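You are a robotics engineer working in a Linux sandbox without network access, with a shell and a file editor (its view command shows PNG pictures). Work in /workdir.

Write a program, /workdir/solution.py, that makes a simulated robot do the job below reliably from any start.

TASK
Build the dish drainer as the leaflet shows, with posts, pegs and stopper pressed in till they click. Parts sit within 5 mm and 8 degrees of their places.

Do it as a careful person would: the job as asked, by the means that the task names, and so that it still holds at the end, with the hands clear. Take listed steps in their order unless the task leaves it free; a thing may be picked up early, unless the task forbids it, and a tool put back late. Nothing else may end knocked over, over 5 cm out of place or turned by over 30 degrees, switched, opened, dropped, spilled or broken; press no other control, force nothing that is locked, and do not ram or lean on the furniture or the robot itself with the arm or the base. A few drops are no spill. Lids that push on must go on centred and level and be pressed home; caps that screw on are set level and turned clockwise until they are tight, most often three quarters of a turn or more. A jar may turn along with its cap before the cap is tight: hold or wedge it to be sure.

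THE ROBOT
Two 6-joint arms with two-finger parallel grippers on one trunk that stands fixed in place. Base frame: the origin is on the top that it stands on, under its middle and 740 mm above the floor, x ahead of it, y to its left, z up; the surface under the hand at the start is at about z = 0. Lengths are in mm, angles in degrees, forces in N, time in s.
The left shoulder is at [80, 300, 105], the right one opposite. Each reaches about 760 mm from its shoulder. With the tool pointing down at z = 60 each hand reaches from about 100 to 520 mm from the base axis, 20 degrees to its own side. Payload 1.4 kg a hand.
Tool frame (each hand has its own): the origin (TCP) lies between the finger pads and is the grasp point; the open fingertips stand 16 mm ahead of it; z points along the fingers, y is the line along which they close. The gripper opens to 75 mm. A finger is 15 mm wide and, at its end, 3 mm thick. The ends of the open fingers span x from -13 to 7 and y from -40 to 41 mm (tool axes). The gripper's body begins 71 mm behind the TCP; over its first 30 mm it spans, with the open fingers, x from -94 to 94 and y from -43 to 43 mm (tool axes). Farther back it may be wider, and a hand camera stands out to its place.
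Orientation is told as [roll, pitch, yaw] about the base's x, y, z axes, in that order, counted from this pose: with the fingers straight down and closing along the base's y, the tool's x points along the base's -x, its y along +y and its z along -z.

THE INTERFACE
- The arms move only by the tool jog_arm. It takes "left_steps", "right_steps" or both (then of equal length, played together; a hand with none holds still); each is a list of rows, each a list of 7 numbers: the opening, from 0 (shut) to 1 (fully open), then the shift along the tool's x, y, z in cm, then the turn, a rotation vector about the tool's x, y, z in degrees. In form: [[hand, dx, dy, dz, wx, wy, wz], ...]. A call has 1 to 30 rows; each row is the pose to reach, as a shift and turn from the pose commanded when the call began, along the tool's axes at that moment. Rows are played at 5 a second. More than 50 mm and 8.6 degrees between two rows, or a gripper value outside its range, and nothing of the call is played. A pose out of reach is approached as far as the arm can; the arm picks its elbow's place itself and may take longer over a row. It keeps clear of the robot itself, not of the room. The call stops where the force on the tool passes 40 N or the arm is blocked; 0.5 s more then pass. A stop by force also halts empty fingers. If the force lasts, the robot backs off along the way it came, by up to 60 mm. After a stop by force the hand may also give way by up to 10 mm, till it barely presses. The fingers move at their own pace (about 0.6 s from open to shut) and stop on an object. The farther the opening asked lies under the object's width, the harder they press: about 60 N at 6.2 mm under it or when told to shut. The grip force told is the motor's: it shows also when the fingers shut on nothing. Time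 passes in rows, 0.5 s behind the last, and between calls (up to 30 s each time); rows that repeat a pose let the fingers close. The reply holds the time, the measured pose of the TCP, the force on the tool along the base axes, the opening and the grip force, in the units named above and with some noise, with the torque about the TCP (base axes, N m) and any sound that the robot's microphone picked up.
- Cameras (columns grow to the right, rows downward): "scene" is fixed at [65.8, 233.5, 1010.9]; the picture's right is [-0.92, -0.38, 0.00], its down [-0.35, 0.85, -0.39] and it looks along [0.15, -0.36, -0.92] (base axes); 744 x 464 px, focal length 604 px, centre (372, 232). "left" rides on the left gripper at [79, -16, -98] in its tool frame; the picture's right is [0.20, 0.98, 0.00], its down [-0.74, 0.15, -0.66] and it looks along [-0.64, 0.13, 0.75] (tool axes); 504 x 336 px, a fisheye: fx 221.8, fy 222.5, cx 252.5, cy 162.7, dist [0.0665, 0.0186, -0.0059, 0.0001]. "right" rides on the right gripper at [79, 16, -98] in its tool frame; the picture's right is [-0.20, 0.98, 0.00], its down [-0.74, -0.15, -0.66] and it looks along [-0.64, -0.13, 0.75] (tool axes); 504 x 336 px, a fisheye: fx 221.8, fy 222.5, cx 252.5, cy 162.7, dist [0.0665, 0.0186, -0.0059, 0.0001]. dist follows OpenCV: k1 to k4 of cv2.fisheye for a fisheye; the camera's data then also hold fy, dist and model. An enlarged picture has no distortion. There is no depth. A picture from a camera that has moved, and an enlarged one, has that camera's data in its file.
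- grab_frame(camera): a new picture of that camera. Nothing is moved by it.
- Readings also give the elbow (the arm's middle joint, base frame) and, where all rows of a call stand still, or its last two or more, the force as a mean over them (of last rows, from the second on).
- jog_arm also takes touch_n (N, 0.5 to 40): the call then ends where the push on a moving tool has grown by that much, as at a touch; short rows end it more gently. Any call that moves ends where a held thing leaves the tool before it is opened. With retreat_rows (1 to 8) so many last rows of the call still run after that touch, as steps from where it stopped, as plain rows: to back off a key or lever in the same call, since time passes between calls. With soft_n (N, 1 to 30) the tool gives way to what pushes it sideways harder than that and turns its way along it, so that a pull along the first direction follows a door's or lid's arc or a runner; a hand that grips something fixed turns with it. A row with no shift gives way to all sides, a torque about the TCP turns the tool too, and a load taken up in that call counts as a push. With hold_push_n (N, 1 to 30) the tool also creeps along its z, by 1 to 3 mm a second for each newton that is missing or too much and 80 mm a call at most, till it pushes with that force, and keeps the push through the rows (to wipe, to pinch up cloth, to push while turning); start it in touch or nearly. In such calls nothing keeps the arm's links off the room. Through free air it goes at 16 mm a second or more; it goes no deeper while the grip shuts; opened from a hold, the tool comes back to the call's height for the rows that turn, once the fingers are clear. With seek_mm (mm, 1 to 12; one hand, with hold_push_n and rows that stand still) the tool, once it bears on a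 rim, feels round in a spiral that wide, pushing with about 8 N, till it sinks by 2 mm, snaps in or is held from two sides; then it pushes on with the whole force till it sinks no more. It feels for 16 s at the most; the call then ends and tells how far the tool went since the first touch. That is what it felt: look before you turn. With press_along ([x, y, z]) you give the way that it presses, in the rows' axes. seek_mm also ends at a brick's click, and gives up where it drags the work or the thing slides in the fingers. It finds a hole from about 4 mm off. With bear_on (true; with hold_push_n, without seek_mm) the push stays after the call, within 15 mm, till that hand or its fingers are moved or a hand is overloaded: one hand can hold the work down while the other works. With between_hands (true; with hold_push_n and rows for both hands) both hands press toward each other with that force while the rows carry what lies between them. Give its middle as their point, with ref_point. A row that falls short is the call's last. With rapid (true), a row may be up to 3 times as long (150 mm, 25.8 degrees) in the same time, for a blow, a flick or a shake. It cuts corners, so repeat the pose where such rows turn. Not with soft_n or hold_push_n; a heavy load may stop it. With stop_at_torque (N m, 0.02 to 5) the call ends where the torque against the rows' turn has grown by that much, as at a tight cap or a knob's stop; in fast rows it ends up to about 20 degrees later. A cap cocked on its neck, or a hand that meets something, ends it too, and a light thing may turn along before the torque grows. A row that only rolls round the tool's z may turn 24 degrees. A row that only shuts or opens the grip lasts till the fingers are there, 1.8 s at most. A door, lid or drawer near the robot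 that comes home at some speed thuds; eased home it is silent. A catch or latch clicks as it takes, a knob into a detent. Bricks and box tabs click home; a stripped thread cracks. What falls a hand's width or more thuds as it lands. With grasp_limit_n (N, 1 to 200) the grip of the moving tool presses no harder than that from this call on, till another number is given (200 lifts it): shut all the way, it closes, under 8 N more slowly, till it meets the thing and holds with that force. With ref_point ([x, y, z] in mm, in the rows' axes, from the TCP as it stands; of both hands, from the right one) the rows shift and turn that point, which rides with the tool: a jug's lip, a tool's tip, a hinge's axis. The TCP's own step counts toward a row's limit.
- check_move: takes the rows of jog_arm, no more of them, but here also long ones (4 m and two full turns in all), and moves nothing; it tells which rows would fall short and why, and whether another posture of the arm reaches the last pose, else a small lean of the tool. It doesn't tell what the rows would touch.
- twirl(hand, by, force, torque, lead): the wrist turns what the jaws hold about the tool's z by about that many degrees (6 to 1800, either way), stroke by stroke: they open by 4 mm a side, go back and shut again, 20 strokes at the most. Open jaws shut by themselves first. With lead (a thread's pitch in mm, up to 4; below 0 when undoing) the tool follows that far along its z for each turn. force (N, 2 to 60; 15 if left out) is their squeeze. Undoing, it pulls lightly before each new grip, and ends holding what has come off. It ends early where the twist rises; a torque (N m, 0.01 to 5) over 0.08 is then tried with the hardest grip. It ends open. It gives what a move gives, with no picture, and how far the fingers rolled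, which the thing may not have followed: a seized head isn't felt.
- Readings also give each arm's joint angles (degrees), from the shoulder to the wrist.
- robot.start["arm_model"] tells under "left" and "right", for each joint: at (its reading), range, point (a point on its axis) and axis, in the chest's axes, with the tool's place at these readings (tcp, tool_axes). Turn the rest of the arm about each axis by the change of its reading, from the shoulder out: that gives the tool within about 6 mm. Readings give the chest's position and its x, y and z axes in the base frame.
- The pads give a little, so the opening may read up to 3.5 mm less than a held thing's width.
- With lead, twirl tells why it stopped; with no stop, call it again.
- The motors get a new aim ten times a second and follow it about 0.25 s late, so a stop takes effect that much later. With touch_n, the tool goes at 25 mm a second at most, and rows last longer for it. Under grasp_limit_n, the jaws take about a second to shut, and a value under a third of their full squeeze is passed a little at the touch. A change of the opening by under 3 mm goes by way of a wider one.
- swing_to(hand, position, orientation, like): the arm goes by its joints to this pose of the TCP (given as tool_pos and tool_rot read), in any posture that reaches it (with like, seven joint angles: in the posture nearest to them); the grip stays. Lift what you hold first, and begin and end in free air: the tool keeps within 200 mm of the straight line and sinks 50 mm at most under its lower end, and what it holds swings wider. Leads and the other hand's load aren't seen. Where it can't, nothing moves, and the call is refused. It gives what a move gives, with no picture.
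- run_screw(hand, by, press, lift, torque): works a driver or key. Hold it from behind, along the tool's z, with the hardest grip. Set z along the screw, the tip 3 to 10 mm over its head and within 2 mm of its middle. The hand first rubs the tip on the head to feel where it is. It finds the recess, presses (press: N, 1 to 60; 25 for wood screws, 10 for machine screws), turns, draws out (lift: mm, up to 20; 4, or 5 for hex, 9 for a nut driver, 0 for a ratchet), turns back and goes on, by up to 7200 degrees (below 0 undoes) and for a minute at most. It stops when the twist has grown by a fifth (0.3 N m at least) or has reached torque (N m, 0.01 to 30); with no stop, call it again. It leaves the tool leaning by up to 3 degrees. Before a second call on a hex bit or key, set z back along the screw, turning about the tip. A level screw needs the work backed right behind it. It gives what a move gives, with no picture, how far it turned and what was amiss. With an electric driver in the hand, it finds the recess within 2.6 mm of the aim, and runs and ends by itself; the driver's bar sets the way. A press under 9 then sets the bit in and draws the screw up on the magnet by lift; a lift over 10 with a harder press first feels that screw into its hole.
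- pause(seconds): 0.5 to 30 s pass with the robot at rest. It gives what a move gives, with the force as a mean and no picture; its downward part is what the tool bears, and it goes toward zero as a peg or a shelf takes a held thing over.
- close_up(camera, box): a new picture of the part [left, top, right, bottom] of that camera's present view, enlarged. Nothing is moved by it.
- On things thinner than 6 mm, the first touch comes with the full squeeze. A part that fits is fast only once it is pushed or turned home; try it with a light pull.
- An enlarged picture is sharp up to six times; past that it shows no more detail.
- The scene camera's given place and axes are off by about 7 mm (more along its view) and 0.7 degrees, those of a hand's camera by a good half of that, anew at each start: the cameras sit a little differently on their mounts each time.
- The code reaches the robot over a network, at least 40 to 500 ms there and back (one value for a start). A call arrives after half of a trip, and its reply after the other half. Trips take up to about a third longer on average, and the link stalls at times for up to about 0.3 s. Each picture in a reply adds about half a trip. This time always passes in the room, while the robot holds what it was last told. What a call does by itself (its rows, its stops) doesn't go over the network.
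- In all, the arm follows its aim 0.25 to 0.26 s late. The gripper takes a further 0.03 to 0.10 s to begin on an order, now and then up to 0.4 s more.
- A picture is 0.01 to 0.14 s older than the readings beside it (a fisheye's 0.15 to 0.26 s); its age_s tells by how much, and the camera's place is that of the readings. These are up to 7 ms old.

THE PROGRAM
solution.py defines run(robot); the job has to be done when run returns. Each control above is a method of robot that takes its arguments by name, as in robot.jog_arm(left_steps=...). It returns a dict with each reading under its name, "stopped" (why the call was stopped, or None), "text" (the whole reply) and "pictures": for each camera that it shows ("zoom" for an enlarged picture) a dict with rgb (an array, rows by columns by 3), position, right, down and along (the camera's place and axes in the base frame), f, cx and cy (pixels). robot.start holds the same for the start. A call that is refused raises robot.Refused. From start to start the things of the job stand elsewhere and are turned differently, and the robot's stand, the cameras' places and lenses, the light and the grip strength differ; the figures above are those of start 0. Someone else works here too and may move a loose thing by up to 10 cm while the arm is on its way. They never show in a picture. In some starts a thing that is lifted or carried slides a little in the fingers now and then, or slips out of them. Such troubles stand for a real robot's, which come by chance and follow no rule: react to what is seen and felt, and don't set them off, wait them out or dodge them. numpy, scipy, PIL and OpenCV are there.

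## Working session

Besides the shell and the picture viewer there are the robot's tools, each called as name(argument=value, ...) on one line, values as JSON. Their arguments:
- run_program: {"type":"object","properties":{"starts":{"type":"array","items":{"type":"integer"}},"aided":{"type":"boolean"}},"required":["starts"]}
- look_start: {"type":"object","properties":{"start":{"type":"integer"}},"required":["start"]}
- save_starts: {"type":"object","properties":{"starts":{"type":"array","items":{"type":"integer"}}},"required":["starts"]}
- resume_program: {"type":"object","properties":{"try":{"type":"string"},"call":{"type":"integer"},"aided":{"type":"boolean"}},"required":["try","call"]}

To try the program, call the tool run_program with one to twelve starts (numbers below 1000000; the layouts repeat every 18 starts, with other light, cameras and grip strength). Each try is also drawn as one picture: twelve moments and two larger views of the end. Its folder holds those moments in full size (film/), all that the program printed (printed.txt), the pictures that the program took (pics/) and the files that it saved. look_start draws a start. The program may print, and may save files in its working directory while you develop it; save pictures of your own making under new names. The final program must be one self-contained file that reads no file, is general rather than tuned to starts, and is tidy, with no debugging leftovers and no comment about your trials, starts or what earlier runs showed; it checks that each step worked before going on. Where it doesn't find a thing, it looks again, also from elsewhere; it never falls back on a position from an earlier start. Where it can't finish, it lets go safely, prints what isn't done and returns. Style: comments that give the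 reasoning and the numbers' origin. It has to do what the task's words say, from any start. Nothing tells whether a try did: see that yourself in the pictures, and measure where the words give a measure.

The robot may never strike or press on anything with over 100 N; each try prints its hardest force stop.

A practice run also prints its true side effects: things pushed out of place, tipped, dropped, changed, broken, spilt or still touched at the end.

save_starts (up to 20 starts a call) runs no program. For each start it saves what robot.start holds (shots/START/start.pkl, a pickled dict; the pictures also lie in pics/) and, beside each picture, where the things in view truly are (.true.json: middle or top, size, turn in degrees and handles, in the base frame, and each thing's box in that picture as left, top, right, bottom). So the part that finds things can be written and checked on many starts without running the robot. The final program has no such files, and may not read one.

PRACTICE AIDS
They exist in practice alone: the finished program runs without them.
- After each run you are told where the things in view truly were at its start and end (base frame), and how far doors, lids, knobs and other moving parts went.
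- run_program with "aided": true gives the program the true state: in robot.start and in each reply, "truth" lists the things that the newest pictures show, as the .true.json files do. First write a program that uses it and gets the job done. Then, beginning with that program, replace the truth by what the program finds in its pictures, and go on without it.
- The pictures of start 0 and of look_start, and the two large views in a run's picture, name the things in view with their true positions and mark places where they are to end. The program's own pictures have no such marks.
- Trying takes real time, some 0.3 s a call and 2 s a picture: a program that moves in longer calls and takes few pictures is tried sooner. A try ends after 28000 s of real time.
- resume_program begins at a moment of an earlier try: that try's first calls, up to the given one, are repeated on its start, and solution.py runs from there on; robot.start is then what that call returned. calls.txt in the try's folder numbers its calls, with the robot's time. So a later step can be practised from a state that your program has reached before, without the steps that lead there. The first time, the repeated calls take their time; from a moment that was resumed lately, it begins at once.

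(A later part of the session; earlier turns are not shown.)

```bash
cd /workdir && cat src/g_plan.py
```

```text
# ---------------------------------------------------------------- planning

FAR = 40.0    # gaps wider than this don't matter
HOVER = 14.0  # a part arrives this far above its hole
# A rail is let go a little above its seat, since the fingertips reach almost to its underside.
EARLY = {'long rail': 1.0, 'short rail': 4.5}


def solid_gaps(balls, solids):
    gaps = np.full(len(balls), FAR)
    for T, half, r in solids:
        d = np.abs((balls[:, :3] - T[:3, 3]) @ T[:3, :3]) - half
        gaps = np.minimum(gaps, np.linalg.norm(np.maximum(d, 0), axis=1) + np.minimum(d.max(1), 0) - r - balls[:, 3])
    return gaps


def placed(kind, T):
    return [(T @ S, half, r) for S, half, r in SOLIDS[kind]]


def hidden(world, point, eyes, but):
    """Which of these cameras have a known thing in their line of sight to the point."""
    line = (point + unit(eyes - point)[:, None] * np.arange(15, 150, 5)[:, None]).reshape(-1, 3)
    solids = [solid for t in world.known() if t is not but and gap(t.pose(), pose(point))[0] < 200
              for solid in placed(t.kind, t.pose())]
    return solid_gaps(np.c_[line, np.zeros(len(line))], solids).reshape(len(eyes), -1).min(1) < 4


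class Room:
    """All that one arm has to keep clear of, as groups of solids."""

    def __init__(self, world, arm, but=(), other_arm=True):
        self.arm = arm
        things = [t for t in world.known() if t not in but and t.parent is not arm]
        other = world.other(arm)
        groups = [placed(t.kind, t.pose()) for t in things]
        groups += [MAST, FEET[other.name]]
        if other_arm:
            groups.append([slab(b[:3], [b[3] + 15] * 3, b[3] + 15) for b in other.bulk(other.true_angles(), False)])
        else:  # wherever it is sent, its upper arm stands about here
            groups.append([rod(other.base + [0, 0, 100], other.base + [0, 0, 400], 125)])
        if world.jars:  # the jars, and beyond them the rest of that kit with its leaflet
            edge = min(jar[1] for jar in world.jars)
            groups += [placed('jar', flat(x, y)) for x, y, _ in world.jars]
            groups.append([slab((420, edge + 330, 0), (280, 300, 140)), slab((640, edge + 300, 0), (110, 300, 270))])
        if not world.leaflet.known:  # its foot is nowhere nearer than 480
            groups += [placed('leaflet', flat(480, y)) for y in (-400, 0, 400)]
        a, b = world.wall or np.array([(0, -440, 0), (1, -440, 0)])  # if unseen, as near as the arm's foot allows
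        groups.append([slab(a - (0, 95, 0), (900, 100, 2000), 0, rz(math.degrees(math.atan2(*(b - a)[1::-1]))))])
        groups.append([slab((780, 0, 0), (100, 2000, 2000))])  # the back wall, nowhere nearer than 680
        self.groups = groups
        self.bounds = []
        for solids in groups:
            reach = np.array([[T[:3, 3] + s * (np.abs(T[:3, :3]) @ half + r) for s in (-1, 1)] for T, half, r in solids])
            self.bounds.append((reach[:, 0].min(0) - FAR, reach[:, 1].max(0) + FAR))

    def gaps(self, q, opening, load=None):
        """For each posture: the gap to each group, to the feet, to the arm's own upper arm, and to the table."""
        hand, limbs = self.arm.balls(q, opening)
        frames = links(self.arm.base, q)
        if load is not None:
            hand = np.concatenate([hand, carried(frames[6], load)], 1)
        balls = np.concatenate([hand, limbs], 1).reshape(-1, 4)
        low, high = (balls[:, :3] - balls[:, 3:]).T, (balls[:, :3] + balls[:, 3:]).T
        columns = []
        for solids, (lo, hi) in zip(self.groups, self.bounds):
            near = np.flatnonzero((low[2] < hi[2]) & (high[0] > lo[0]) & (low[0] < hi[0]) & (high[1] > lo[1]) & (low[1] < hi[1]))
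            gaps = np.full(len(balls), FAR)
            if len(near):
                gaps[near] = solid_gaps(balls[near], solids)
            columns.append(gaps.reshape(len(q), -1).min(1))
        for part, solids in ((hand, FEET[self.arm.name]), (hand[:, hand[0, :, 3] >= 15], FOOT_BLOCKS)):
            columns.append(solid_gaps(part.reshape(-1, 4), solids).reshape(len(q), -1).min(1))
        up = (hand[..., :3] - frames[1][:, None, :3, 3]) @ frames[1][:, :3, :3]
        up[..., 2] -= np.clip(up[..., 2], 0, UPPER)
        columns.append((np.linalg.norm(up, axis=-1) - hand[..., 3] - 51).min(1))  # with the margin that the robot keeps
        # Fingertips may graze the table; the big parts stay well above it.
        columns.append((balls[:, 2] - balls[:, 3] + np.where(balls[:, 3] < 15, 1.5, -6)).reshape(len(q), -1).min(1))
        return np.minimum(np.stack(columns, 1), FAR)

    def leeway(self, q):
        return leeway(q - self.arm.belief.x[self.arm.own[:6]])

    def way_up(self, q, height, opening):
        """Postures that raise the hand by that height: plumb, by the shoulder or by the elbow, whichever keeps clearest."""
        base, rises = self.arm.base, np.linspace(0, height, int(height / 15) + 2)[1:]
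        ways = [np.array([lifted(base, q, rise, joint) for rise in rises]) for joint in (1, 2)]
        ways.append(angles(base, np.array([raised(links(base, q)[6], rise) for rise in rises])))
        return min(ways, key=lambda way: (np.maximum(20 - self.gaps(way, opening, self.arm.load()), 0) ** 2).sum()
                   + 1e5 * (self.leeway(way).min() < min(self.leeway(q), 3) - 1))

    def detours(self, start, goal):
        """Via points to try: none; up to one level and across; and ever wilder ones by chance."""
        base, rng, tries = self.arm.base, np.random.default_rng(0), [[]]
        ends = [(q, links(base, q)[6]) for q in (start, goal)]
        for level in np.arange(min(T[2, 3] for _, T in ends) + 15, 330, 15):
            rises = [(q, T, level - T[2, 3]) for q, T in ends if level > T[2, 3] + 5]
            swung = [lifted(base, q, rise) for q, _, rise in rises]
            plumb = [angles(base, raised(T, rise)) for _, T, rise in rises]
            tries += [[a if self.leeway(a) > 3 else b for a, b in zip(plumb, swung)], swung]
        for k in range(400):  # raising the shoulder or the elbow lifts the hand
            size = math.radians(3 + k / 8)
            lifts = [-size * rng.uniform([0, -0.3, -0.5, 0, 0, 0], [0, 1.3, 1.3, 0, 0, 0])
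                     + size * rng.normal(size=6) * [0.2, 0, 0, 0.4, 0.3, 0.5] * (k % 2) for _ in range(2)]
            shares = rng.uniform(0, 0.3, 2) * (k % 3 == 0)
            tries.append([start + shares[0] * (goal - start) + lifts[0], goal + shares[1] * (start - goal) + lifts[1]])
        return [np.array([start, *[np.clip(v, JOINT_LOW + 0.1, JOINT_HIGH - 0.1) for v in vias], goal]) for vias in tries]

    def route(self, start, goal, opening, load):
        """A free way from start to goal, as legs of joint angles with the gap at each; None if there is none."""
        base, ends = self.arm.base, np.array([start, goal])
        end_gaps = self.gaps(ends, opening, load).min(1)
        if end_gaps[1] < -4:
            log('  route blocked', np.round(self.gaps(ends, opening, load)[1]))  # dbg
            return None
        end_points, least = links(base, ends)[6][:, :3, 3], min(end_gaps.min() - 1.5, 6)

        def leg(a, b, step):
            q = np.linspace(a, b, int(sweep(base, a, b) / step) + 2)
            return q, self.gaps(q, opening, load).min(1)

        def lack(q, gaps):
            """The mm missing to a gap of 22. Near an end that is itself tight, it is enough for the gap to grow."""
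            away = np.linalg.norm(links(base, q)[6][:, None, :3, 3] - end_points, axis=-1)
            return max((np.minimum((end_gaps + 0.12 * away).min(1) - 1.5, 22) - gaps).max(), 0) + 100 * (gaps.min() < least)

        def effort(stops):
            """What a way's height and winding are worth in such mm. A part is carried low, as it may fall."""
            return links(base, stops)[6][:, 2, 3].max() / (15 if len(load) else 50) + np.abs(np.diff(stops, axis=0)).sum()

        best = np.inf, None
        for cost, stops in sorted([(effort(stops), stops) for stops in self.detours(start, goal)], key=lambda way: way[0]):
            if cost >= best[0]:
                break
            worst = 0.0
            for step in (14, 5):  # coarsely first, which rules most ways out
                legs = []
                for a, b in zip(stops, stops[1:]):
                    if cost + worst < best[0]:
                        legs.append(leg(a, b, step))
                        worst = max(worst, lack(*legs[-1]))
            if cost + worst < best[0]:
                best = cost + worst, legs
        log('  route', len(best[1]), round(max(lack(*l) for l in best[1]), 1), round(min(g.min() for _, g in best[1]), 1), end_gaps, end_points[:, 2], round(max(links(base, q)[6][:, 2, 3].max() for q, _ in best[1])), len(load) > 0)  # dbg
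        return best[1] if min(gaps.min() for _, gaps in best[1]) >= least else None


def sweep(base, a, b):
    """About how far, in mm, the hand's parts travel from posture a to b."""
    T = links(base, np.linspace(a, b, 4))[6]
    shift = np.linalg.norm(np.diff(T[:, :3, 3], axis=0), axis=1).sum()
    return max(shift, 160 * np.abs(b - a).max())


class Grasp:
    """The tool's pose in the part's frame, the part's width there, and how much less it is liked."""

    def __init__(self, kind, G, width, cost, spare=6.0):
        self.kind, self.G, self.width, self.cost = kind, G, width, cost
        self.opening = min(width + 2 * spare, 75.0)

    def moved(self, G):
        return Grasp(self.kind, G, self.width, self.cost, (self.opening - self.width) / 2)

    @cached_property
    def back(self):
        """How far back along its axis the open hand is clear of the part by more than it may be off."""
        balls = finger_balls(self.opening)
        balls = np.vstack([balls, balls * [1, 0, 1, 1]])
        return next((d for d in range(30, 90, 6)
                     if solid_gaps(carried(self.G @ pose((0, 0, -d)), balls), SOLIDS[self.kind]).min() > 10), 90)

    @cached_property
    def balls(self):
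        """The hand, open and shut, in the part's frame. Its big parts get a margin."""
        palm = palm_balls(self.opening, 0) + [0, 0, 0, 10]
        return carried(self.G, np.vstack([finger_balls(self.opening), finger_balls(self.width), palm]))


def rail_grasps(kind, step, leans, width, height, turn):
    """Across a rail that is that wide and high as it lies, with the fingertips 3 mm short of the table."""
    hole, found = TIPS[kind][0, 0], []
    for x in np.linspace(4 - hole, hole - 4, int(2 * hole / step) + 1):
        for lean in leans:
            z = 3 + 16 * math.cos(math.radians(lean)) + 6 * abs(math.sin(math.radians(lean))) - height / 2
            # Near the middle, an error in the hand's turn counts least; the camera sees 80 mm to its side.
            cost = (lean / 30) ** 2 + (x / 75) ** 2 + 0.7 * soft(x + hole, 70, 100) + abs(turn) / 30
            found.append(Grasp(kind, pose((x, 0, RAIL / 2), rx(turn)) @ tool_pose((0, 0, z), 0, lean), width, cost, 4.0))
    return found


def upright_grasps(kind):
    found = []
    if kind in PLUGGED:
        # Height, width there, and a cost: high grips guide the plug less well and are for tight places.
        spots = {'post': [(44, 16, 0)], 'peg': [(50, 15.7, 0), (68, 15, 0.3), (86, 14.5, 0.8)],
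                 'stopper': [(38, 15.6, 0), (42, 15.6, 2), (46, 15.6, 5)]}[kind]
        found = [Grasp(kind, tool_pose((0, 0, height), 0, lean), width, cost + ((lean - 12) / 18) ** 2, 4 if cost > 1 else 6)
                 for height, width, cost in spots for lean in (-20, -10, 0, 5, 10, 20, 28, 35, 42, 50)]
    elif kind == 'hoop':  # across the top bar, about which the hand may also roll
        for y, z, rolls in ((0, 74, (0, 15, -15, 30, -30, 42, -42)), (-30, 69, (0,)), (30, 69, (0,))):
            found += [Grasp(kind, pose((0, y, z), ry(roll)) @ tool_pose((0, 0, 0), 90, lean), 10,
                            ((lean - 5) / 25) ** 2 + (roll / 25) ** 2 + abs(y) / 30, 4.5)
                      for roll in rolls for lean in (-30, -15, 0, 10, 20, 30, 40)]
    elif kind == 'cup':  # round the whole cup, or pinching one wall
        for yaw, half in ((0, 27), (90, 23)):
            for lean in (-30, -15, 0, 12, 24, 35, 45):
                cost = ((lean - 8) / 25) ** 2
                found.append(Grasp(kind, tool_pose((0, 0, 74), yaw, lean), 2 * half, cost))
                found += [Grasp(kind, flat(0, 0, yaw) @ tool_pose((0, s * (half - 1.5), 79), 0, lean), 2.5, cost + 1.5, 7)
                          for s in (1, -1)]
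    else:
        found = rail_grasps(kind, 14, (-30, -15, 0, 12, 24, 35, 45), 18, RAIL, 0)
    return found


def lying_grasps(kind):
    """Grasps for a part that has toppled. The other hand then has to take it over."""
    if kind in RAILS:
        return [g for turn in (90, -90) for g in rail_grasps(kind, 39, (-25, 0, 25), RAIL, 18, turn)]
    # Where on the part, the hand's heading, the width there, and how high that spot lies above the table.
    spots = {'stopper': [((0, 0, 2.5), 0, 10, 11), ((0, 0, 30), 0, 15.6, 8)],
             'post': [((0, 0, z), 0, width, 8) for z, width in ((5, 10), (24, 16), (43, 16), (72, 8.2))],
             'peg': [((0, 0, z), 0, width, 7.5) for z, width in ((24, 16.7), (55, 15.5), (88, 14.4))],
             'hoop': [((0, y, z), 0, 10, 5.5) for y in (LEG, -LEG) for z in (25, 45)],
             'cup': [((0, 0, z), yaw, width, 20) for z in (18, 50) for yaw, width in ((0, 51), (90, 43))]}[kind]
    found = []
    for at, yaw, width, height in spots:
        for slant in (-30, -15, 0, 15, 30):
            reach = min((height - 1 - 6 * abs(math.sin(math.radians(slant)))) / math.cos(math.radians(slant)), 16)
            found += [Grasp(kind, tool_pose(at, yaw, side * (90 + slant)) @ pose((0, 0, reach - 16)), width,
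                            3 + (slant / 25) ** 2, 5) for side in (1, -1)]
    if kind == 'hoop':
        found += [Grasp(kind, pose((0, 0, 75.5), ry(roll)) @ tool_pose((0, 0, 12.5), 90, lean), 10, 3.5, 5)
                  for roll in (90, -90) for lean in (-15, 0, 15)]
    upside_down = {'cup': [(8, 0, 50), (8, 90, 42)], 'stopper': [(-5, 0, 10)]}  # height on the part, heading, width
    found += [Grasp(kind, tool_pose((0, 0, z), yaw, 180 + slant), width, 3 + (slant / 25) ** 2)
              for z, yaw, width in upside_down.get(kind, []) for slant in (-30, -15, 0, 15, 30)]
    return found


@cache
def grasps(kind):
    return upright_grasps(kind) + lying_grasps(kind)


def spins(kind, step):
    """The turns after which a part looks the same."""
    return np.array([flat(0, 0, a) for a in np.arange(0, 360, step if kind in PLUGGED else 180)])


def crowding(gaps, ease):
    """A cost for gaps under 10 mm. The last column is the table, which fingertips may come close to."""
    blocked = (gaps.min(1) < 0.5 - ease) | (gaps[:, -1] < -2.5)
    eased = gaps + np.eye(gaps.shape[1])[-1] * 7
    return np.where(blocked, np.inf, 6 * (np.maximum(1 - eased / 10, 0) ** 2).sum(1))


def rate(world, arm, part, T, options, lift, ease=0.0):
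    """For each grasp: the cost of handling the part at pose T, and the best of its spins.

    All shapes have a few mm of margin; `ease` gives up that much of it, and some of the joints' leeway.
    """
    turns, bold = spins(part.kind, 7.5 if ease else 15), min(ease, 3)
    room = Room(world, arm, [part], other_arm=False)
    costs = np.full((len(options), len(turns)), np.inf)
    own = placed(part.kind, T)
    for k, grasp in enumerate(options):
        at, balls = T @ turns @ grasp.G, carried(T @ turns, grasp.balls[grasp.balls[:, 3] < 12])
        ok = np.flatnonzero((at[:, 2, 2] < -0.55) & ((balls[..., 2] - balls[..., 3]).min(1) > -1 - bold))
        if not len(ok):
            continue
        steps = [at @ pose((0, 0, -share * grasp.back)) for share in (0, 0.5, 1)] + [raised(at, lift / 2), raised(at, lift)]
        q = angles(arm.base, np.array(steps))
        room_left = room.leeway(q).min(0)
        ok = ok[room_left[ok] > 4 - bold]
        if not len(ok):
            continue
        cost = 3 * soft(room_left[ok], 18, 4) ** 2 + ((q[0, ok, 4:] / [0.8, 1.6]) ** 2).sum(1)
        empty = q[:3, ok].reshape(-1, 6)
        itself = solid_gaps(arm.balls(empty, grasp.opening)[0].reshape(-1, 4), own).reshape(3, len(ok), -1).min((0, 2))
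        gaps = np.vstack([room.gaps(empty, grasp.opening), room.gaps(q[3:, ok].reshape(-1, 6), grasp.width)])
        cost += crowding(gaps.reshape(5, len(ok), -1).min(0), ease)
        if part.kind in PLUGGED:  # the hand's camera should see the plug
            cost += 4 * hidden(world, T[:3, 3] + (0, 0, lift - 5), (steps[-1][ok] @ arm.camera.local)[:, :3, 3], part)
        costs[k, ok] = np.where(itself > 1 - bold, cost, np.inf)
    return costs.min(1), turns[costs.argmin(1)]


def lift_of(part):
    """How far a part has to rise to be clear of its hole, or of what it rests on."""
    return 12 + (DEPTH[part.kind] if part.parent or part.astray else 10)


def rate_putting(world, arm, part, seat, options, ease=0.0):
    early = EARLY.get(part.kind, 0.0)
    return rate(world, arm, part, raised(world.tray.pose() @ seat, early), options, DEPTH[part.kind] + HOVER - early, ease)


def ball_gap(A, B):
    return (cdist(A[:, :3], B[:, :3]) - A[:, 3:] - B[:, 3]).min()


def sharing(first, second):
    """For each spin of the second grasp: the cost of having both hands on the part."""
    gaps = np.array([ball_gap(first.balls, B) for B in carried(spins(first.kind, 45), second.balls)])
    return np.where(gaps > 1, 10 + 8 * soft(gaps, 14, 0) ** 2, np.inf)


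@cache
def sharing_table(kind):
    options = grasps(kind)
    table = np.full((len(options),) * 2, np.inf)
    for i, j in zip(*np.triu_indices(len(options), 1)):
        table[i, j] = table[j, i] = sharing(options[i], options[j]).min()
    return table


def onward(world, arm, part, seat, handovers, ease):
    """For each grasp in this arm: the cost of getting the part into its seat with up to so many handovers."""
    options = grasps(part.kind)
    costs = rate_putting(world, arm, part, seat, options, ease)[0]
    if handovers:
        later = onward(world, world.other(arm), part, seat, handovers - 1, ease)
        costs = np.minimum(costs, (sharing_table(part.kind) + later).min(1))
    return costs + [grasp.cost for grasp in options]


class Plan:
    """One arm takes a part; `spin` turns the part's frame to the grasp's. In a handover, the giver has a posture too."""

    def __init__(self, cost, part, arm, grasp, spin, giving=None):
        self.cost, self.part, self.arm, self.grasp, self.spin, self.giving = cost, part, arm, grasp, spin, giving
        self.back = grasp.back if giving is None else grasp.back + 25

    def at(self, short=0.0):
        """The tool's pose at the grasp, or that far short of it."""
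        return self.part.pose() @ self.spin @ self.grasp.G @ pose((0, 0, -short))

    def opening(self, world):
        """The opening that leaves the fingers as far from the part as from its neighbours, up to 9 mm."""
        if self.giving is not None:
            return self.grasp.opening
        room = Room(world, self.arm, [self.part], other_arm=False)
        q = angles(self.arm.base, np.array([self.at(share * self.back) for share in (0, 0.5, 1)]))
        options = np.minimum(np.linspace(self.grasp.opening, self.grasp.width + 18, 6), 75)
        return float(max(options, key=lambda wide: min((wide - self.grasp.width) / 2, room.gaps(q, wide)[:, :-1].min() - 2)))

    def pinches_more(self, world):
        """Whether the fingertips would also shut on something beside the part, such as a wall of the tray."""
        half = self.opening(world) / 2
        between = carried(self.at(), [(0, y, 13, 0.5) for y in np.linspace(-half, half, 40)])
        return any(solid_gaps(between, placed(t.kind, t.pose())).min() < 0 for t in world.known() if t is not self.part)


def plan_picking(world, part, seat, handovers, ease, tried):
    """The cheapest way over both arms and all grasps to pick up a part for that seat, or None.

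    `tried` counts how often each arm and grasp has been planned for that seat; repeats cost more.
    """
    plans, options = [], grasps(part.kind)
    for arm in world.arms.values():
        total, turns = rate(world, arm, part, part.pose(), options, lift_of(part), ease)
        if np.isfinite(total).any():
            total += onward(world, arm, part, seat, handovers, ease) + [1.5 * tried.count((arm, g)) for g in options]
            plans += [Plan(float(total[k]), part, arm, options[k], turns[k]) for k in np.flatnonzero(np.isfinite(total))]
    return next((plan for plan in sorted(plans, key=lambda plan: plan.cost) if not plan.pinches_more(world)), None)


def meeting_place(world, giver, held, grasp, spin):
    """A plan for the other arm to take the giver's part with that grasp, somewhere in the air; or None."""
    taker, part, n = world.other(giver), giver.held, 6000
    rng = np.random.default_rng(0)
    T = np.tile(np.eye(4), (n, 1, 1))
    T[:, :3, :3], T[:, :3, 3] = Rotation.random(n, rng).as_matrix(), rng.uniform((220, -120, 150), (380, 120, 300), (n, 3))
    back = pose((0, 0, -grasp.back - 25))
    moves = [(arm, angles(arm.base, np.array([T @ G, T @ G @ back])), Room(world, arm, [part], False))
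             for arm, G in ((giver, held.G), (taker, spin @ grasp.G))]
    room_left = np.min([room.leeway(q).min(0) for _, q, room in moves], 0)
    # Low and near the robot, a part that falls does least harm.
    cost = 3 * soft(room_left, 45, 8) ** 2 + T[:, 2, 3] / 150 + T[:, 0, 3] / 150
    for k in np.argsort(np.where(room_left > 8, cost, np.inf))[:min(80, (room_left > 8).sum())]:
        giving, (taking, waiting) = moves[0][1][0, k], moves[1][1][:, k]
        if (all(room.gaps(q[:, k], 60, arm.load()).min() > 25 for arm, q, room in moves)
                and ball_gap(np.vstack(taker.balls(waiting, grasp.opening)), giver.bulk(giving, False)) > 19
                and ball_gap(taker.balls(taking, grasp.opening)[1], giver.bulk(giving)) > 25
                and ball_gap(giver.balls(giving, held.opening)[1], taker.bulk(taking)) > 25):
            return Plan(float(cost[k]), part, taker, grasp, spin, giving)
    return None


def plan_handover(world, giver, held, seat):
    """How the other arm takes over the giver's part so that it gets nearer to its seat, or None."""
    part = giver.held
    options, turns = grasps(part.kind), spins(part.kind, 45)
    shared = np.array([sharing(held, grasp) for grasp in options])
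    for ease in (0.0, 3.0):
        total = shared + onward(world, world.other(giver), part, seat, 1, ease)[:, None]
        for k in np.argsort(total, axis=None)[:min(30, np.isfinite(total).sum())]:
            plan = meeting_place(world, giver, held, options[k // len(turns)], turns[k % len(turns)])
            if plan:
                return plan
    return None


def plan_unloading(world, arm, standing):
    """A tool pose that brings the held part down to just above an empty piece of the table, or None.

    With `standing` the part is upright there; else it comes down as it is held.
    """
    spots = GRID[::10, ::10].reshape(-1, 2)
    spots = spots[(spots[:, 0] > 110) & (spots[:, 1] < world.left_edge() - 70) & (np.linalg.norm(spots - arm.base[:2], axis=1) < 520)]
    facing = np.array([flat(*p, math.degrees(math.atan2(*(p - arm.base[:2])[::-1]))) for p in spots])
    if standing:
        holds = [flat(0, 0, turn) @ inv(arm.held.relative()) for turn in range(0, 360, 20)]
    else:
        holds = [tool_pose((0, 0, 0), turn, lean) for lean in (0, 20) for turn in range(-90, 91, 30)]
    balls, room, best = np.vstack([arm.load(), finger_balls(arm.opening)]), Room(world, arm, other_arm=False), (-9, None)
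    for hold in holds:
        down = carried(hold, balls)
        T = facing @ raised(hold, 1.5 - (down[:, 2] - down[:, 3]).min())
        q = angles(arm.base, np.array([T, raised(T, 50)]))
        ok = np.flatnonzero(room.leeway(q).min(0) > 8)
        if len(ok):
            gaps = room.gaps(q[:, ok].reshape(-1, 6), arm.opening + 14, arm.load()).reshape(2, len(ok), -1).min(0)
            gaps = np.where(gaps[:, -1] > 1, gaps[:, :-1].min(1), 0)
            # Roomy, at a handy reach, and towards the middle, where both arms get at it.
            merit = (gaps - np.abs(spots[ok, 1]) / 100 - np.abs(np.linalg.norm(spots[ok] - arm.base[:2], axis=1) - 340) / 15
                     - 3 * (q[0, ok, 4:] ** 2).sum(1))
            merit[gaps < 4] = -np.inf
            best = max(best, (merit.max(), T[ok[merit.argmax()]]), key=lambda option: option[0])
    return best[1]


def vantage(world, arm, point, seed, distance, unlike=None):
    """A posture from which the hand's camera has the point in plain view, with its cost; or None.

    It looks past the other arm if that one is at work, and from another side than a camera at `unlike`.
    """
    rng, n = np.random.default_rng(seed), 5000
    other = world.other(arm)
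    slant, far = np.radians(rng.uniform(0, 65 if other.held else 50, n)), distance * rng.uniform(0.75, 1.3, n)
    looks = Rotation.from_euler('ZYZ', np.c_[rng.uniform(0, 2 * np.pi, n), np.pi - slant,
                                             rng.uniform(0, 2 * np.pi, n)]).as_matrix()
    C = np.tile(np.eye(4), (n, 1, 1))
    C[:, :3, 3] = point - looks[:, :, 2] * far[:, None]
    C[:, :3, :3] = looks @ rx(-19)  # the clear part of the picture lies 19 degrees above its middle
    T = C @ inv(arm.camera.local)
    q = angles(arm.base, T)
    room = Room(world, arm, other_arm=bool(other.held))
    cost = ((slant / 0.45) ** 2 + ((far / distance - 1) / 0.25) ** 2 + ((q[:, 4:] / [0.7, 2.0]) ** 2).sum(1)
            + 0.4 * np.abs(q - arm.q).max(1) + 4 * soft(-arm.side * T[:, 1, 3], 0, 150) + rng.uniform(0, 0.5, n))
    if unlike is not None:
        cost += 8 * soft(looks[:, :, 2] @ unit(point - unlike), 0.6, 0.95)
    # At 150 mm the fingers pass over all that may stand unseen on the table.
    ok = np.flatnonzero((room.leeway(q) > 6) & (T[:, 2, 3] > 150) & (T[:, 0, 3] < 480))
    if other.held:
        balls = np.vstack(other.balls(other.true_angles(), other.opening))
        along = np.maximum((point - balls[:, :3]) @ looks[ok, :, 2].T, 0)
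        aside = np.sqrt(np.maximum(((point - balls[:, :3]) ** 2).sum(1)[:, None] - along ** 2, 0))
        ok = ok[(aside - balls[:, 3:] > 6 + 0.08 * along).all(0)]
    if unlike is not None and len(ok):
        cost[ok] += 12 * hidden(world, point, C[ok, :3, 3], other.held)
    ok = ok[np.argsort(cost[ok])[:150]]
    if len(ok):
        ok = ok[room.gaps(q[ok], 75).min(1) > 25]
    return (float(cost[ok[0]]), q[ok[0]]) if len(ok) else None


def arm_gap(a, qa, b, qb):
    """The least gap between arm a in each of its postures and arm b in any of its own."""
    return np.array([ball_gap(A, b.bulk(qb).reshape(-1, 4)) for A in a.bulk(qa)])


def parking(world, arm, heading, postures):
    """A high, drawn-in posture near that heading which leaves the other arm room for its postures."""
    q = np.radians([[h, shoulder, elbow, 92, 0, 0] for h in range(-90, 91, 10) for shoulder, elbow in ((-14, 92), (-45, 90))])
    want = 0.5 * (arm.q[0] + 0.3 * arm.side) if heading is None else math.radians(heading)
    gaps = Room(world, arm, other_arm=False).gaps(q, 75, arm.load()).min(1)
    cost = np.abs(q[:, 0] - want) - 0.3 * q[:, 1] + 10 * soft(gaps, 35, 0) ** 2 + 100 * (gaps < 8)
    return q[(cost + 10 * soft(arm_gap(arm, q, world.other(arm), postures), 120, 0) ** 2).argmin()]
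```

```bash
cd /workdir && cat src/i_look.py src/h_hand.py
```

```text
# ---------------------------------------------------------------- looking

NUDGED = spread((1.5, 1.5, 0.1), (0.05, 0.05, 0.5))  # how far a thing shifts as it is worked on
STRAYED = spread((7, 7, 2), (0.5, 0.5, 4))           # how far round its place a picture is searched
GRIPPED = spread((0.9, 0.4, 1.1), (2.0, 0.6, 0.6))   # a part in the fingers, in the tool's axes
SLID = spread((4, 1, 5), (3, 8, 2))                  # the same, if it has slid


def in_hand(cov, part):
    """A covariance along the tool's axes, for the part that the tool holds. The pads keep a rail from rolling."""
    firm = np.diag([1, 1, 1, 0.25 if part.kind in RAILS else 1, 1, 1])
    return moved_to(firm @ cov @ firm, inv(part.relative()))


class Lookout:
    """Takes pictures, moves the hands' cameras to good views, and keeps the belief up to date."""

    def __init__(self, robot):
        self.robot, self.world = robot, World(robot.start)
        self.hands = {name: Hand(robot, self.world, name) for name in BASES}
        self.views = 0  # seeds the choice of views, so that a second look comes from elsewhere

    def other(self, hand):
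        return next(h for h in self.hands.values() if h is not hand)

    def park(self, hand, heading=None, way=None):
        """Draws a hand in, clear of the other arm and of the `way` that one is about to go."""
        postures = self.world.other(hand.arm).true_angles()[None] if way is None else way
        try:
            hand.travel(parking(self.world, hand.arm, heading, postures), rest=0)
        except Trouble:  # it stays where it is, and the other arm's routes go round it
            log(' park failed', sys.exc_info()[1])  # dbg
            pass

    def go(self, hand, q):
        """Travels to a posture. The other arm steps out of the way, unless it holds something."""
        arm, other = hand.arm, self.other(hand)
        way = np.linspace(arm.true_angles(), q, 5)
        if not other.arm.held and arm_gap(other.arm, other.arm.true_angles()[None], arm, way)[0] < 70:
            self.park(other, way=way)
        hand.travel(q)

    def draw_near(self, hand, goal, thing):
        """Travels to the tool pose goal() by that thing; if that is tight for what is known, with a look from above first."""
        arm = hand.arm
        q = angles(arm.base, goal())
        doubt = self.world.doubt(arm, q, thing)
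        room, opening = Room(self.world, arm, other_arm=False), max(hand.grip, arm.opening)
        log(' near', round(doubt, 1), round(room.gaps(q[None], opening, arm.load()).min(), 1))  # dbg
        if room.gaps(q[None], opening, arm.load()).min() < 4 * doubt - 3:
            self.go(hand, room.way_up(q, 45, opening)[-1])
            self.correct(self.look(hand.name))
        self.go(hand, angles(arm.base, goal()))

    def look(self, camera):
        pic = self.robot.grab_frame(camera=camera)['pictures'][camera]
        shot = Shot(self.world, camera, pic)
        keep(self, shot, pic)  # dbg
        return shot

    def zoom(self, shot, point, size):
        """A close-up of a picture just taken, which shows `size` mm round that point."""
        half = max(size * shot.view.f[0] / np.linalg.norm(point - shot.pose()[:3, 3]), 35)
        middle = np.clip(shot.pixels(point), half, [shot.view.w - half, shot.view.h - half])
        box = [int(v) for v in np.r_[middle - half, middle + half]]
        pic = self.robot.close_up(camera=shot.name, box=box)['pictures']['zoom']
        close = Shot(self.world, shot.name, pic, shot)
        keep(self, close, pic)  # dbg
        return close

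    def view(self, point, distance=380.0, hands=None, unlike=None):
        """A picture of that point from whichever free hand gets the better view; None if neither gets there."""
        self.views += 1
        options = [(vantage(self.world, hand.arm, point, self.views, distance, unlike), hand)
                   for hand in hands or self.hands.values() if not hand.arm.held]
        for _, q, hand in sorted([(*found, hand) for found, hand in options if found], key=lambda option: option[0]):
            try:
                self.go(hand, q)
                if hand.grip < 75:  # out of the picture's middle
                    hand.fingers(75.0)
                return self.look(hand.name)
            except Trouble:
                log(' view failed', sys.exc_info()[1])  # dbg
                continue
        return None

    def observe(self, shot, thing, wider=None, along=(), least=0.45):
        """Corrects the belief by the thing's edges; `wider` is how far it may have strayed meanwhile."""
        world = self.world
        fit = world.match(shot, thing, along=along)
        if wider is not None and (fit.share < 0.75 or thing.kind in RAILS):
            other = world.match(shot, thing, wider, along)
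            # A rail that has shifted lengthwise still matches in all but its ends.
            needed = 0.05 if thing.kind in RAILS else 0.12
            if other.share > max(fit.share + needed, least) and other.count > max(fit.count + 3, 14) and other.surprise < 20:
                log('  WIDER', thing.kind, round(fit.share, 2), fit.count)  # dbg
                thing.loosen(wider)
                fit = other
        before = inv(shot.pose()) @ thing.pose()  # dbg
        if fit.shows(least):
            world.accept(shot, thing, fit)
        log('  see', shot.name, thing.kind, round(fit.share, 2), fit.count, twist(before, fit.T) * [1, 1, 1, 57, 57, 57], thing.pose()[:3, 3], fit.shows(least))  # dbg
        return fit

    def observe_loose(self, shot, thing, least=0.45):
        """The same for a thing on the table, with what stands in it."""
        return self.observe(shot, thing, level(STRAYED, thing.pose()), self.world.standing_in(thing), least)

    def in_sight(self, shot, thing):
        corners = np.vstack(thing.shape.pieces)
        return shot.shows(apply(thing.pose(), np.vstack([corners, (corners + corners.mean(0)) / 2]))).mean()

    def landmarks(self, shot, least):
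        """The things on the table of which the picture should show that share."""
        return [t for t in self.world.loose() if t.known and t is not self.world.leaflet and self.in_sight(shot, t) > least]

    def correct(self, shot, but=None):
        """Corrects the camera's arm, and the things, by all that is in sight."""
        for thing in self.landmarks(shot, 0.4):
            if thing is not but:
                self.observe(shot, thing, along=self.world.standing_in(thing), least=0.5)

    def review(self, shot, but=(), reach=2000.0):
        """Notices which of the things within reach of the camera have been moved."""
        for thing in self.landmarks(shot, 0.6):
            if thing not in but and gap(thing.pose(), shot.pose())[0] < reach:
                fit = self.world.match(shot, thing, along=self.world.standing_in(thing))
                if fit.share < 0.6: log('  review', shot.name, thing.kind, round(fit.share, 2), fit.total)  # dbg
                if fit.share < 0.45 and self.observe_loose(shot, thing, 0.6).denies():
                    log('  LOST', thing.kind)  # dbg
                    thing.lose()

    def missing(self):
        return [t for t in self.world.loose() if not t.known and not t.given_up]

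    def take_stock(self, shot):
        """Corrects the known things by this picture, and looks for the others in it."""
        world, failed = self.world, set()
        self.correct(shot)
        find_jars(world, shot)
        for thing in self.missing():
            # The leaflet is found by the tray, and its pictures could pass for the smaller parts.
            needs = {'leaflet': world.tray, 'stopper': world.leaflet, 'short rail': world.leaflet}.get(thing.kind)
            if thing.astray:
                search_stray(world, shot, thing)
            elif needs not in self.missing() and thing.kind not in failed and not search(world, shot, thing):
                failed.add(thing.kind)
        show(self, shot)  # dbg

    def overview(self, scene=None):
        """A scene picture of the whole table: the arms step aside twice."""
        for headings in ({'left': 40, 'right': 70}, {'right': -50, 'left': -10}):
            for name, heading in headings.items():
                self.park(self.hands[name], heading)
            shot = self.look('scene')
            scene = shot.fill_from(scene) if scene else shot
        return scene

    def least_seen(self, sought, doubt):
        """The middle of the piece of table where the sought thing most likely is, given what was seen of each."""
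        world, x, y = self.world, GRID[..., 0], GRID[..., 1]
        free = (x > -40) & (x < 560) & (y > world.right_edge() + 10) & (y < min([jar[1] for jar in world.jars] + [380]))
        likely = 0.02 + (sought.last is not None and np.exp(-((GRID - sought.last[:2, 3]) ** 2).sum(-1) / 150 ** 2))
        things = [] if sought.astray else world.known()  # a dropped part may lie on other things
        solids = FEET['left'] + FEET['right'] + MAST + [s for t in things for s in placed(t.kind, t.pose())]
        free[free] = solid_gaps(np.c_[GRID[free], np.full(free.sum(), 10.0), np.zeros(free.sum())], solids) > 5
        blurred = cv2.GaussianBlur(doubt * free * likely, (0, 0), 40 / CELL)
        return np.r_[GRID[np.unravel_index((blurred * free).argmax(), x.shape)], 10]

    def look_round(self, scene):
        """Takes stock in a scene picture, then looks from above at hints, or where least was seen, till nothing is missing."""
        world, doubt, shot = self.world, np.ones(GRID.shape[:2]), scene
        for turn in range(20):
            if shot:
                strays = [t for t in self.missing() if t.astray]
                self.take_stock(shot)
                close = 1.0 if shot is scene else np.linalg.norm(GRID - shot.pose()[:2, 3], axis=-1) < 330
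                doubt *= 1 - (0.6 if strays else 0.9) * close * from_above(shot, unexplained(world, shot), 10)
            world.leaflet.given_up |= turn == 8  # it is then kept clear of wherever it could be
            if not self.missing():
                return
            sought = max(self.missing(), key=lambda t: t.hint[0])
            if sought.hint[1] is not None and turn % 3 != 2:
                at, sought.hint = sought.hint[1], (0.0, None)
            else:
                at = self.least_seen(sought, doubt)
            log(' look at', at, [t.kind for t in self.missing()])  # dbg
            doubt *= 1 - 0.6 * (np.linalg.norm(GRID - at[:2], axis=-1) < 70)
            shot = self.view(at, 280.0 if sought.astray and sought.kind != 'long rail' else 380.0,
                             unlike=sought.shots[0].pose()[:3, 3] if sought.shots else None)
        lost = self.missing()
        for thing in lost:
            thing.given_up = True
        raise Trouble('not found: ' + ', '.join(t.kind for t in lost))

    def survey(self):
        world = self.world
        for name in BASES:
            world.calibrate(Shot(world, name, self.robot.start['pictures'][name]))
        scene = Shot(world, 'scene', self.robot.start['pictures']['scene'])
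        find_jars(world, scene)
        find_wall(world, scene)
        for hand in self.hands.values():  # up, before anything is known of what stands round the hands
            hand.rise(190)
        scene = self.overview(scene)
        find_jars(world, scene)
        find_wall(world, scene)
        self.look_round(scene)
        # Each arm's errors are learnt from a safe height before it goes down.
        for name, thing in (('left', world.holder), ('right', world.tray)):
            shot = self.view(thing.pose()[:3, 3] - [30, 0, 0], hands=[self.hands[name]])
            if shot:
                self.take_stock(shot)


# ---------------------------------------------------------------- moving a hand

class Trouble(Exception):
    """A step didn't work; the text says why."""


class DeadEnd(Trouble):
    """Trying again would end in the same way."""


class Hand:
    """Drives one arm to true poses, making up for its errors and for the friction in its joints."""

    RUN_UP = np.radians([0.5, 0.35, 0.5, 0.8, 0.9, 1.2])  # more than each joint's friction and play

    def __init__(self, robot, world, name):
        self.robot, self.world, self.name, self.arm = robot, world, name, world.arms[name]
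        self.command = self.arm.read   # rows count from the commanded pose, so it is kept track of
        self.grip, self.grasp = 75.0, None
        # A joint comes to rest short of its command by bias + way * band; both are learnt on the way.
        self.way, self.bias = np.zeros(6), np.zeros(6)
        self.band = np.radians([0.12, 0.2, 0.25, 0.4, 0.38, 0.6])
        self.reply, self.clicks = robot.start, 0

    def call(self, control, **args):
        try:
            self.reply = getattr(self.robot, control)(**args)
        except self.robot.Refused as why:
            raise Trouble(str(why)) from why
        self.world.absorb(self.reply)
        self.clicks += 'snap' in self.reply['text'] or 'click' in self.reply['text']
        return self.reply

    def force(self):
        return np.array(self.reply[self.name + '_ft_force'])

    def play(self, poses, **options):
        """Plays commanded poses as rows; returns why the robot stopped, or None."""
        for k in range(0, len(poses), 30):
            steps = [inv(self.command) @ T for T in poses[k:k + 30]]
            rows = [[self.grip / 75, *(D[:3, 3] / 10), *np.degrees(rotvec(D))] for D in steps]
            reply = self.call('jog_arm', **{self.name + '_steps': np.array(rows).tolist()}, **options)
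            stopped = reply['stopped'] or ('out of reach' if 'out of reach' in reply['text'] else None)
            self.command = poses[k + len(steps) - 1]
            if stopped and not options:
                log('  STOP', brief(reply['text']))  # dbg
                self.anchor()
            self.check_load()
            if stopped:
                return stopped
        return None

    def check_load(self):
        """Shut fingers that have lost their part close all the way."""
        part = self.arm.held
        if part and self.grip == 0 and self.arm.opening < self.grasp.width / 4:
            self.arm.held = None
            part.lose()
            raise Trouble('the %s slipped out of the fingers' % part.kind)

    def anchor(self):
        """After a push or a stop the commanded pose is unknown; a swing on the spot sets it anew."""
        T = self.arm.read
        try:
            self.call('swing_to', hand=self.name, position=T[:3, 3].tolist(),
                      orientation=Rotation.from_matrix(T[:3, :3] @ DOWN).as_euler('xyz', degrees=True).tolist(),
                      like=list(self.reply[self.name + '_joint angles']))
        except Trouble:  # refused; after a stop the command is the reading anyway
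            log('  swing refused')  # dbg
            pass
        self.command = T

    def follow(self, path, rest=4):
        """Goes through true postures, one a row, and comes to rest at the last."""
        arm, poses, goals = self.arm, [], []
        last, moved = arm.true_angles(), np.zeros(6, bool)
        for q in path:
            going = np.abs(q - last) > math.radians(0.03)
            self.way, last, moved = np.where(going, np.sign(q - last), self.way), np.where(going, q, last), moved | going
            goals.append(arm.reading_for(q, self.way))
            aim = goals[-1] + self.bias + self.way * self.band
            T = links(arm.base, aim)[6]
            before = poses[-1] if poses else self.command
            shift, turn = gap(before, T)
            n = int(max(shift / 45, turn / 8)) + 1  # a row may be 50 mm and 8.6 degrees
            poses += [blend(before, T, (k + 1) / n) for k in range(n)]
        if len(goals) > 2:
            arm.pass_through(goals[len(goals) // 2])
            arm.pass_through(goals[-1] - self.way * math.radians(0.3) * moved)
        stopped = self.play(poses + poses[-1:] * rest)
        if stopped:
            raise Trouble(stopped)
        lag = goals[-1] - arm.q
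        if rest >= 4: log('   lag', np.degrees(lag), self.way * moved, 'band', np.degrees(self.band), 'bias', np.degrees(self.bias), self.force())  # dbg
        if rest >= 4 and np.abs(lag).max() > math.radians(2.5):  # friction makes for 1 degree at the most
            raise Trouble('something holds the %s arm back' % self.name)
        if rest >= 4 and np.linalg.norm(self.force()) < 5:  # in touch, the lag tells nothing about friction
            surprise = np.clip(lag, -0.01, 0.01) * moved
            self.bias += 0.35 * surprise
            self.band = np.clip(self.band + 0.2 * self.way * surprise, 0.0005, 0.025)

    def straight(self, A, B, step):
        """True postures along the straight line from A to B, both included."""
        shift, turn = gap(A, B)
        n = int(max(shift, 3 * turn) / step) + 1
        path = angles(self.arm.base, np.array([blend(A, B, k / n) for k in range(n + 1)]))
        if leeway(self.arm.reading_for(path[1:])).min() < -3:
            raise Trouble('out of reach')
        return path

    def line(self, T, step=10.0, rest=4):
        self.follow(self.straight(self.arm.pose(), T, step)[1:], rest)

    def approach(self, A, B, step=8.0):
        """Goes to A and on to B. Friction holds a joint short of its aim, so each gets a run-up from a known side."""
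        path = self.straight(A, B, min(step, 0.6 * gap(A, B)[0]))
        travel = path[-1] - path[0]
        way = np.where(travel < -0.25 * self.RUN_UP, -1, 1)
        path[:2] -= np.outer([1, 0.5], way * np.maximum(self.RUN_UP - way * travel, 0))
        self.follow([*self.straight(self.arm.pose(), A, 12)[1:-1], path[0], *path])

    def rise(self, height):
        arm = self.arm
        more = height - arm.pose()[2, 3]
        if more > 0:
            self.follow(Room(self.world, arm).way_up(arm.true_angles(), more, max(self.grip, arm.opening)), rest=0)

    def withdraw(self):
        """Gets up and away from wherever a step has failed."""
        arm = self.arm
        self.anchor()
        try:
            if self.grip == 0 and not arm.held:
                self.fingers(min(arm.opening + 10, 75))
            if arm.pose()[2, 3] < (180 if arm.held else 140):
                self.line(raised(arm.pose(), 35) if arm.held else arm.pose() @ pose((0, 0, -35)), rest=0)
        except Trouble:  # the part is gone, or the arm is at a limit; it can still rise in some other way
            pass
        self.rise(210 if arm.held else 190)

    def travel(self, goal, rest=4):
        """Moves to the true posture `goal` round all that is in the way, more slowly where it is tight."""
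        arm = self.arm
        legs = Room(self.world, arm).route(arm.true_angles(), goal, max(self.grip, arm.opening), arm.load())
        if legs is None:
            raise Trouble('no free way for the %s arm' % self.name)
        path = []
        for q, gaps in legs:
            T = links(arm.base, q)[6]
            pace = np.clip(0.9 * np.array([gaps[max(k - 6, 0):k + 8].min() for k in range(len(q))]), 10, 36)
            rows = [max(d / v, a / 7, 60 * np.abs(b).max() / 8)
                    for (d, a), v, b in zip(map(gap, T, T[1:]), pace, np.diff(q, axis=0))]
            clock = np.r_[0, np.cumsum(rows)]
            ticks = np.linspace(0, clock[-1], int(clock[-1]) + 2)[1:]
            path += list(np.stack([np.interp(ticks, clock, q[:, j]) for j in range(6)], 1))
            path += path[-1:] * (2 if gaps[-1] < FAR else 0)  # the arm trails its command and would cut the corner
        self.follow(path, rest)

    def downward(self, give=0.0):
        """The true way down, in the axes of the rows; `give` slants it by that share of the wrist's lean."""
        arm = self.arm
        lever = links(arm.base, arm.true_angles())[3][:3, 3] - arm.pose()[:3, 3]
        step = 12 * unit(lever * [give, give, -1] if give else [0, 0, -1])
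        lower = arm.reading_for(angles(arm.base, pose(step) @ arm.pose()), arm.way)
        return unit(self.command[:3, :3].T @ (links(arm.base, lower)[6] - arm.read)[:3, 3])

    def sink(self, depth):
        """Goes straight down, or till it touches. It leaves the sideways aim alone, so that no joint has to turn back.

        Much faster than 6 mm a second, the joints trail so unequally that the tool drifts a mm or two towards the robot.
        """
        down = self.downward()
        poses = [self.command @ pose(d * down) for d in np.linspace(0, depth, int(abs(depth) / 1.2) + 2)[1:]]
        if self.play(poses + poses[-1:] * 3, touch_n=12):  # well over what the joints' friction feigns
            self.anchor()

    def push(self, force, rows, **options):
        """Presses down with that force. Under a hard push a leaning wrist yields outward, which would drag the tray."""
        along = self.downward(1.0 if force > 15 else 0.0)
        self.play([self.command] * rows, hold_push_n=force, press_along=along.tolist(), **options)

    def fingers(self, opening):
        self.grip = opening
        self.play([self.command] * 2)

    def let_go(self):
        self.arm.held = None
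        self.fingers(self.grasp.opening)
```

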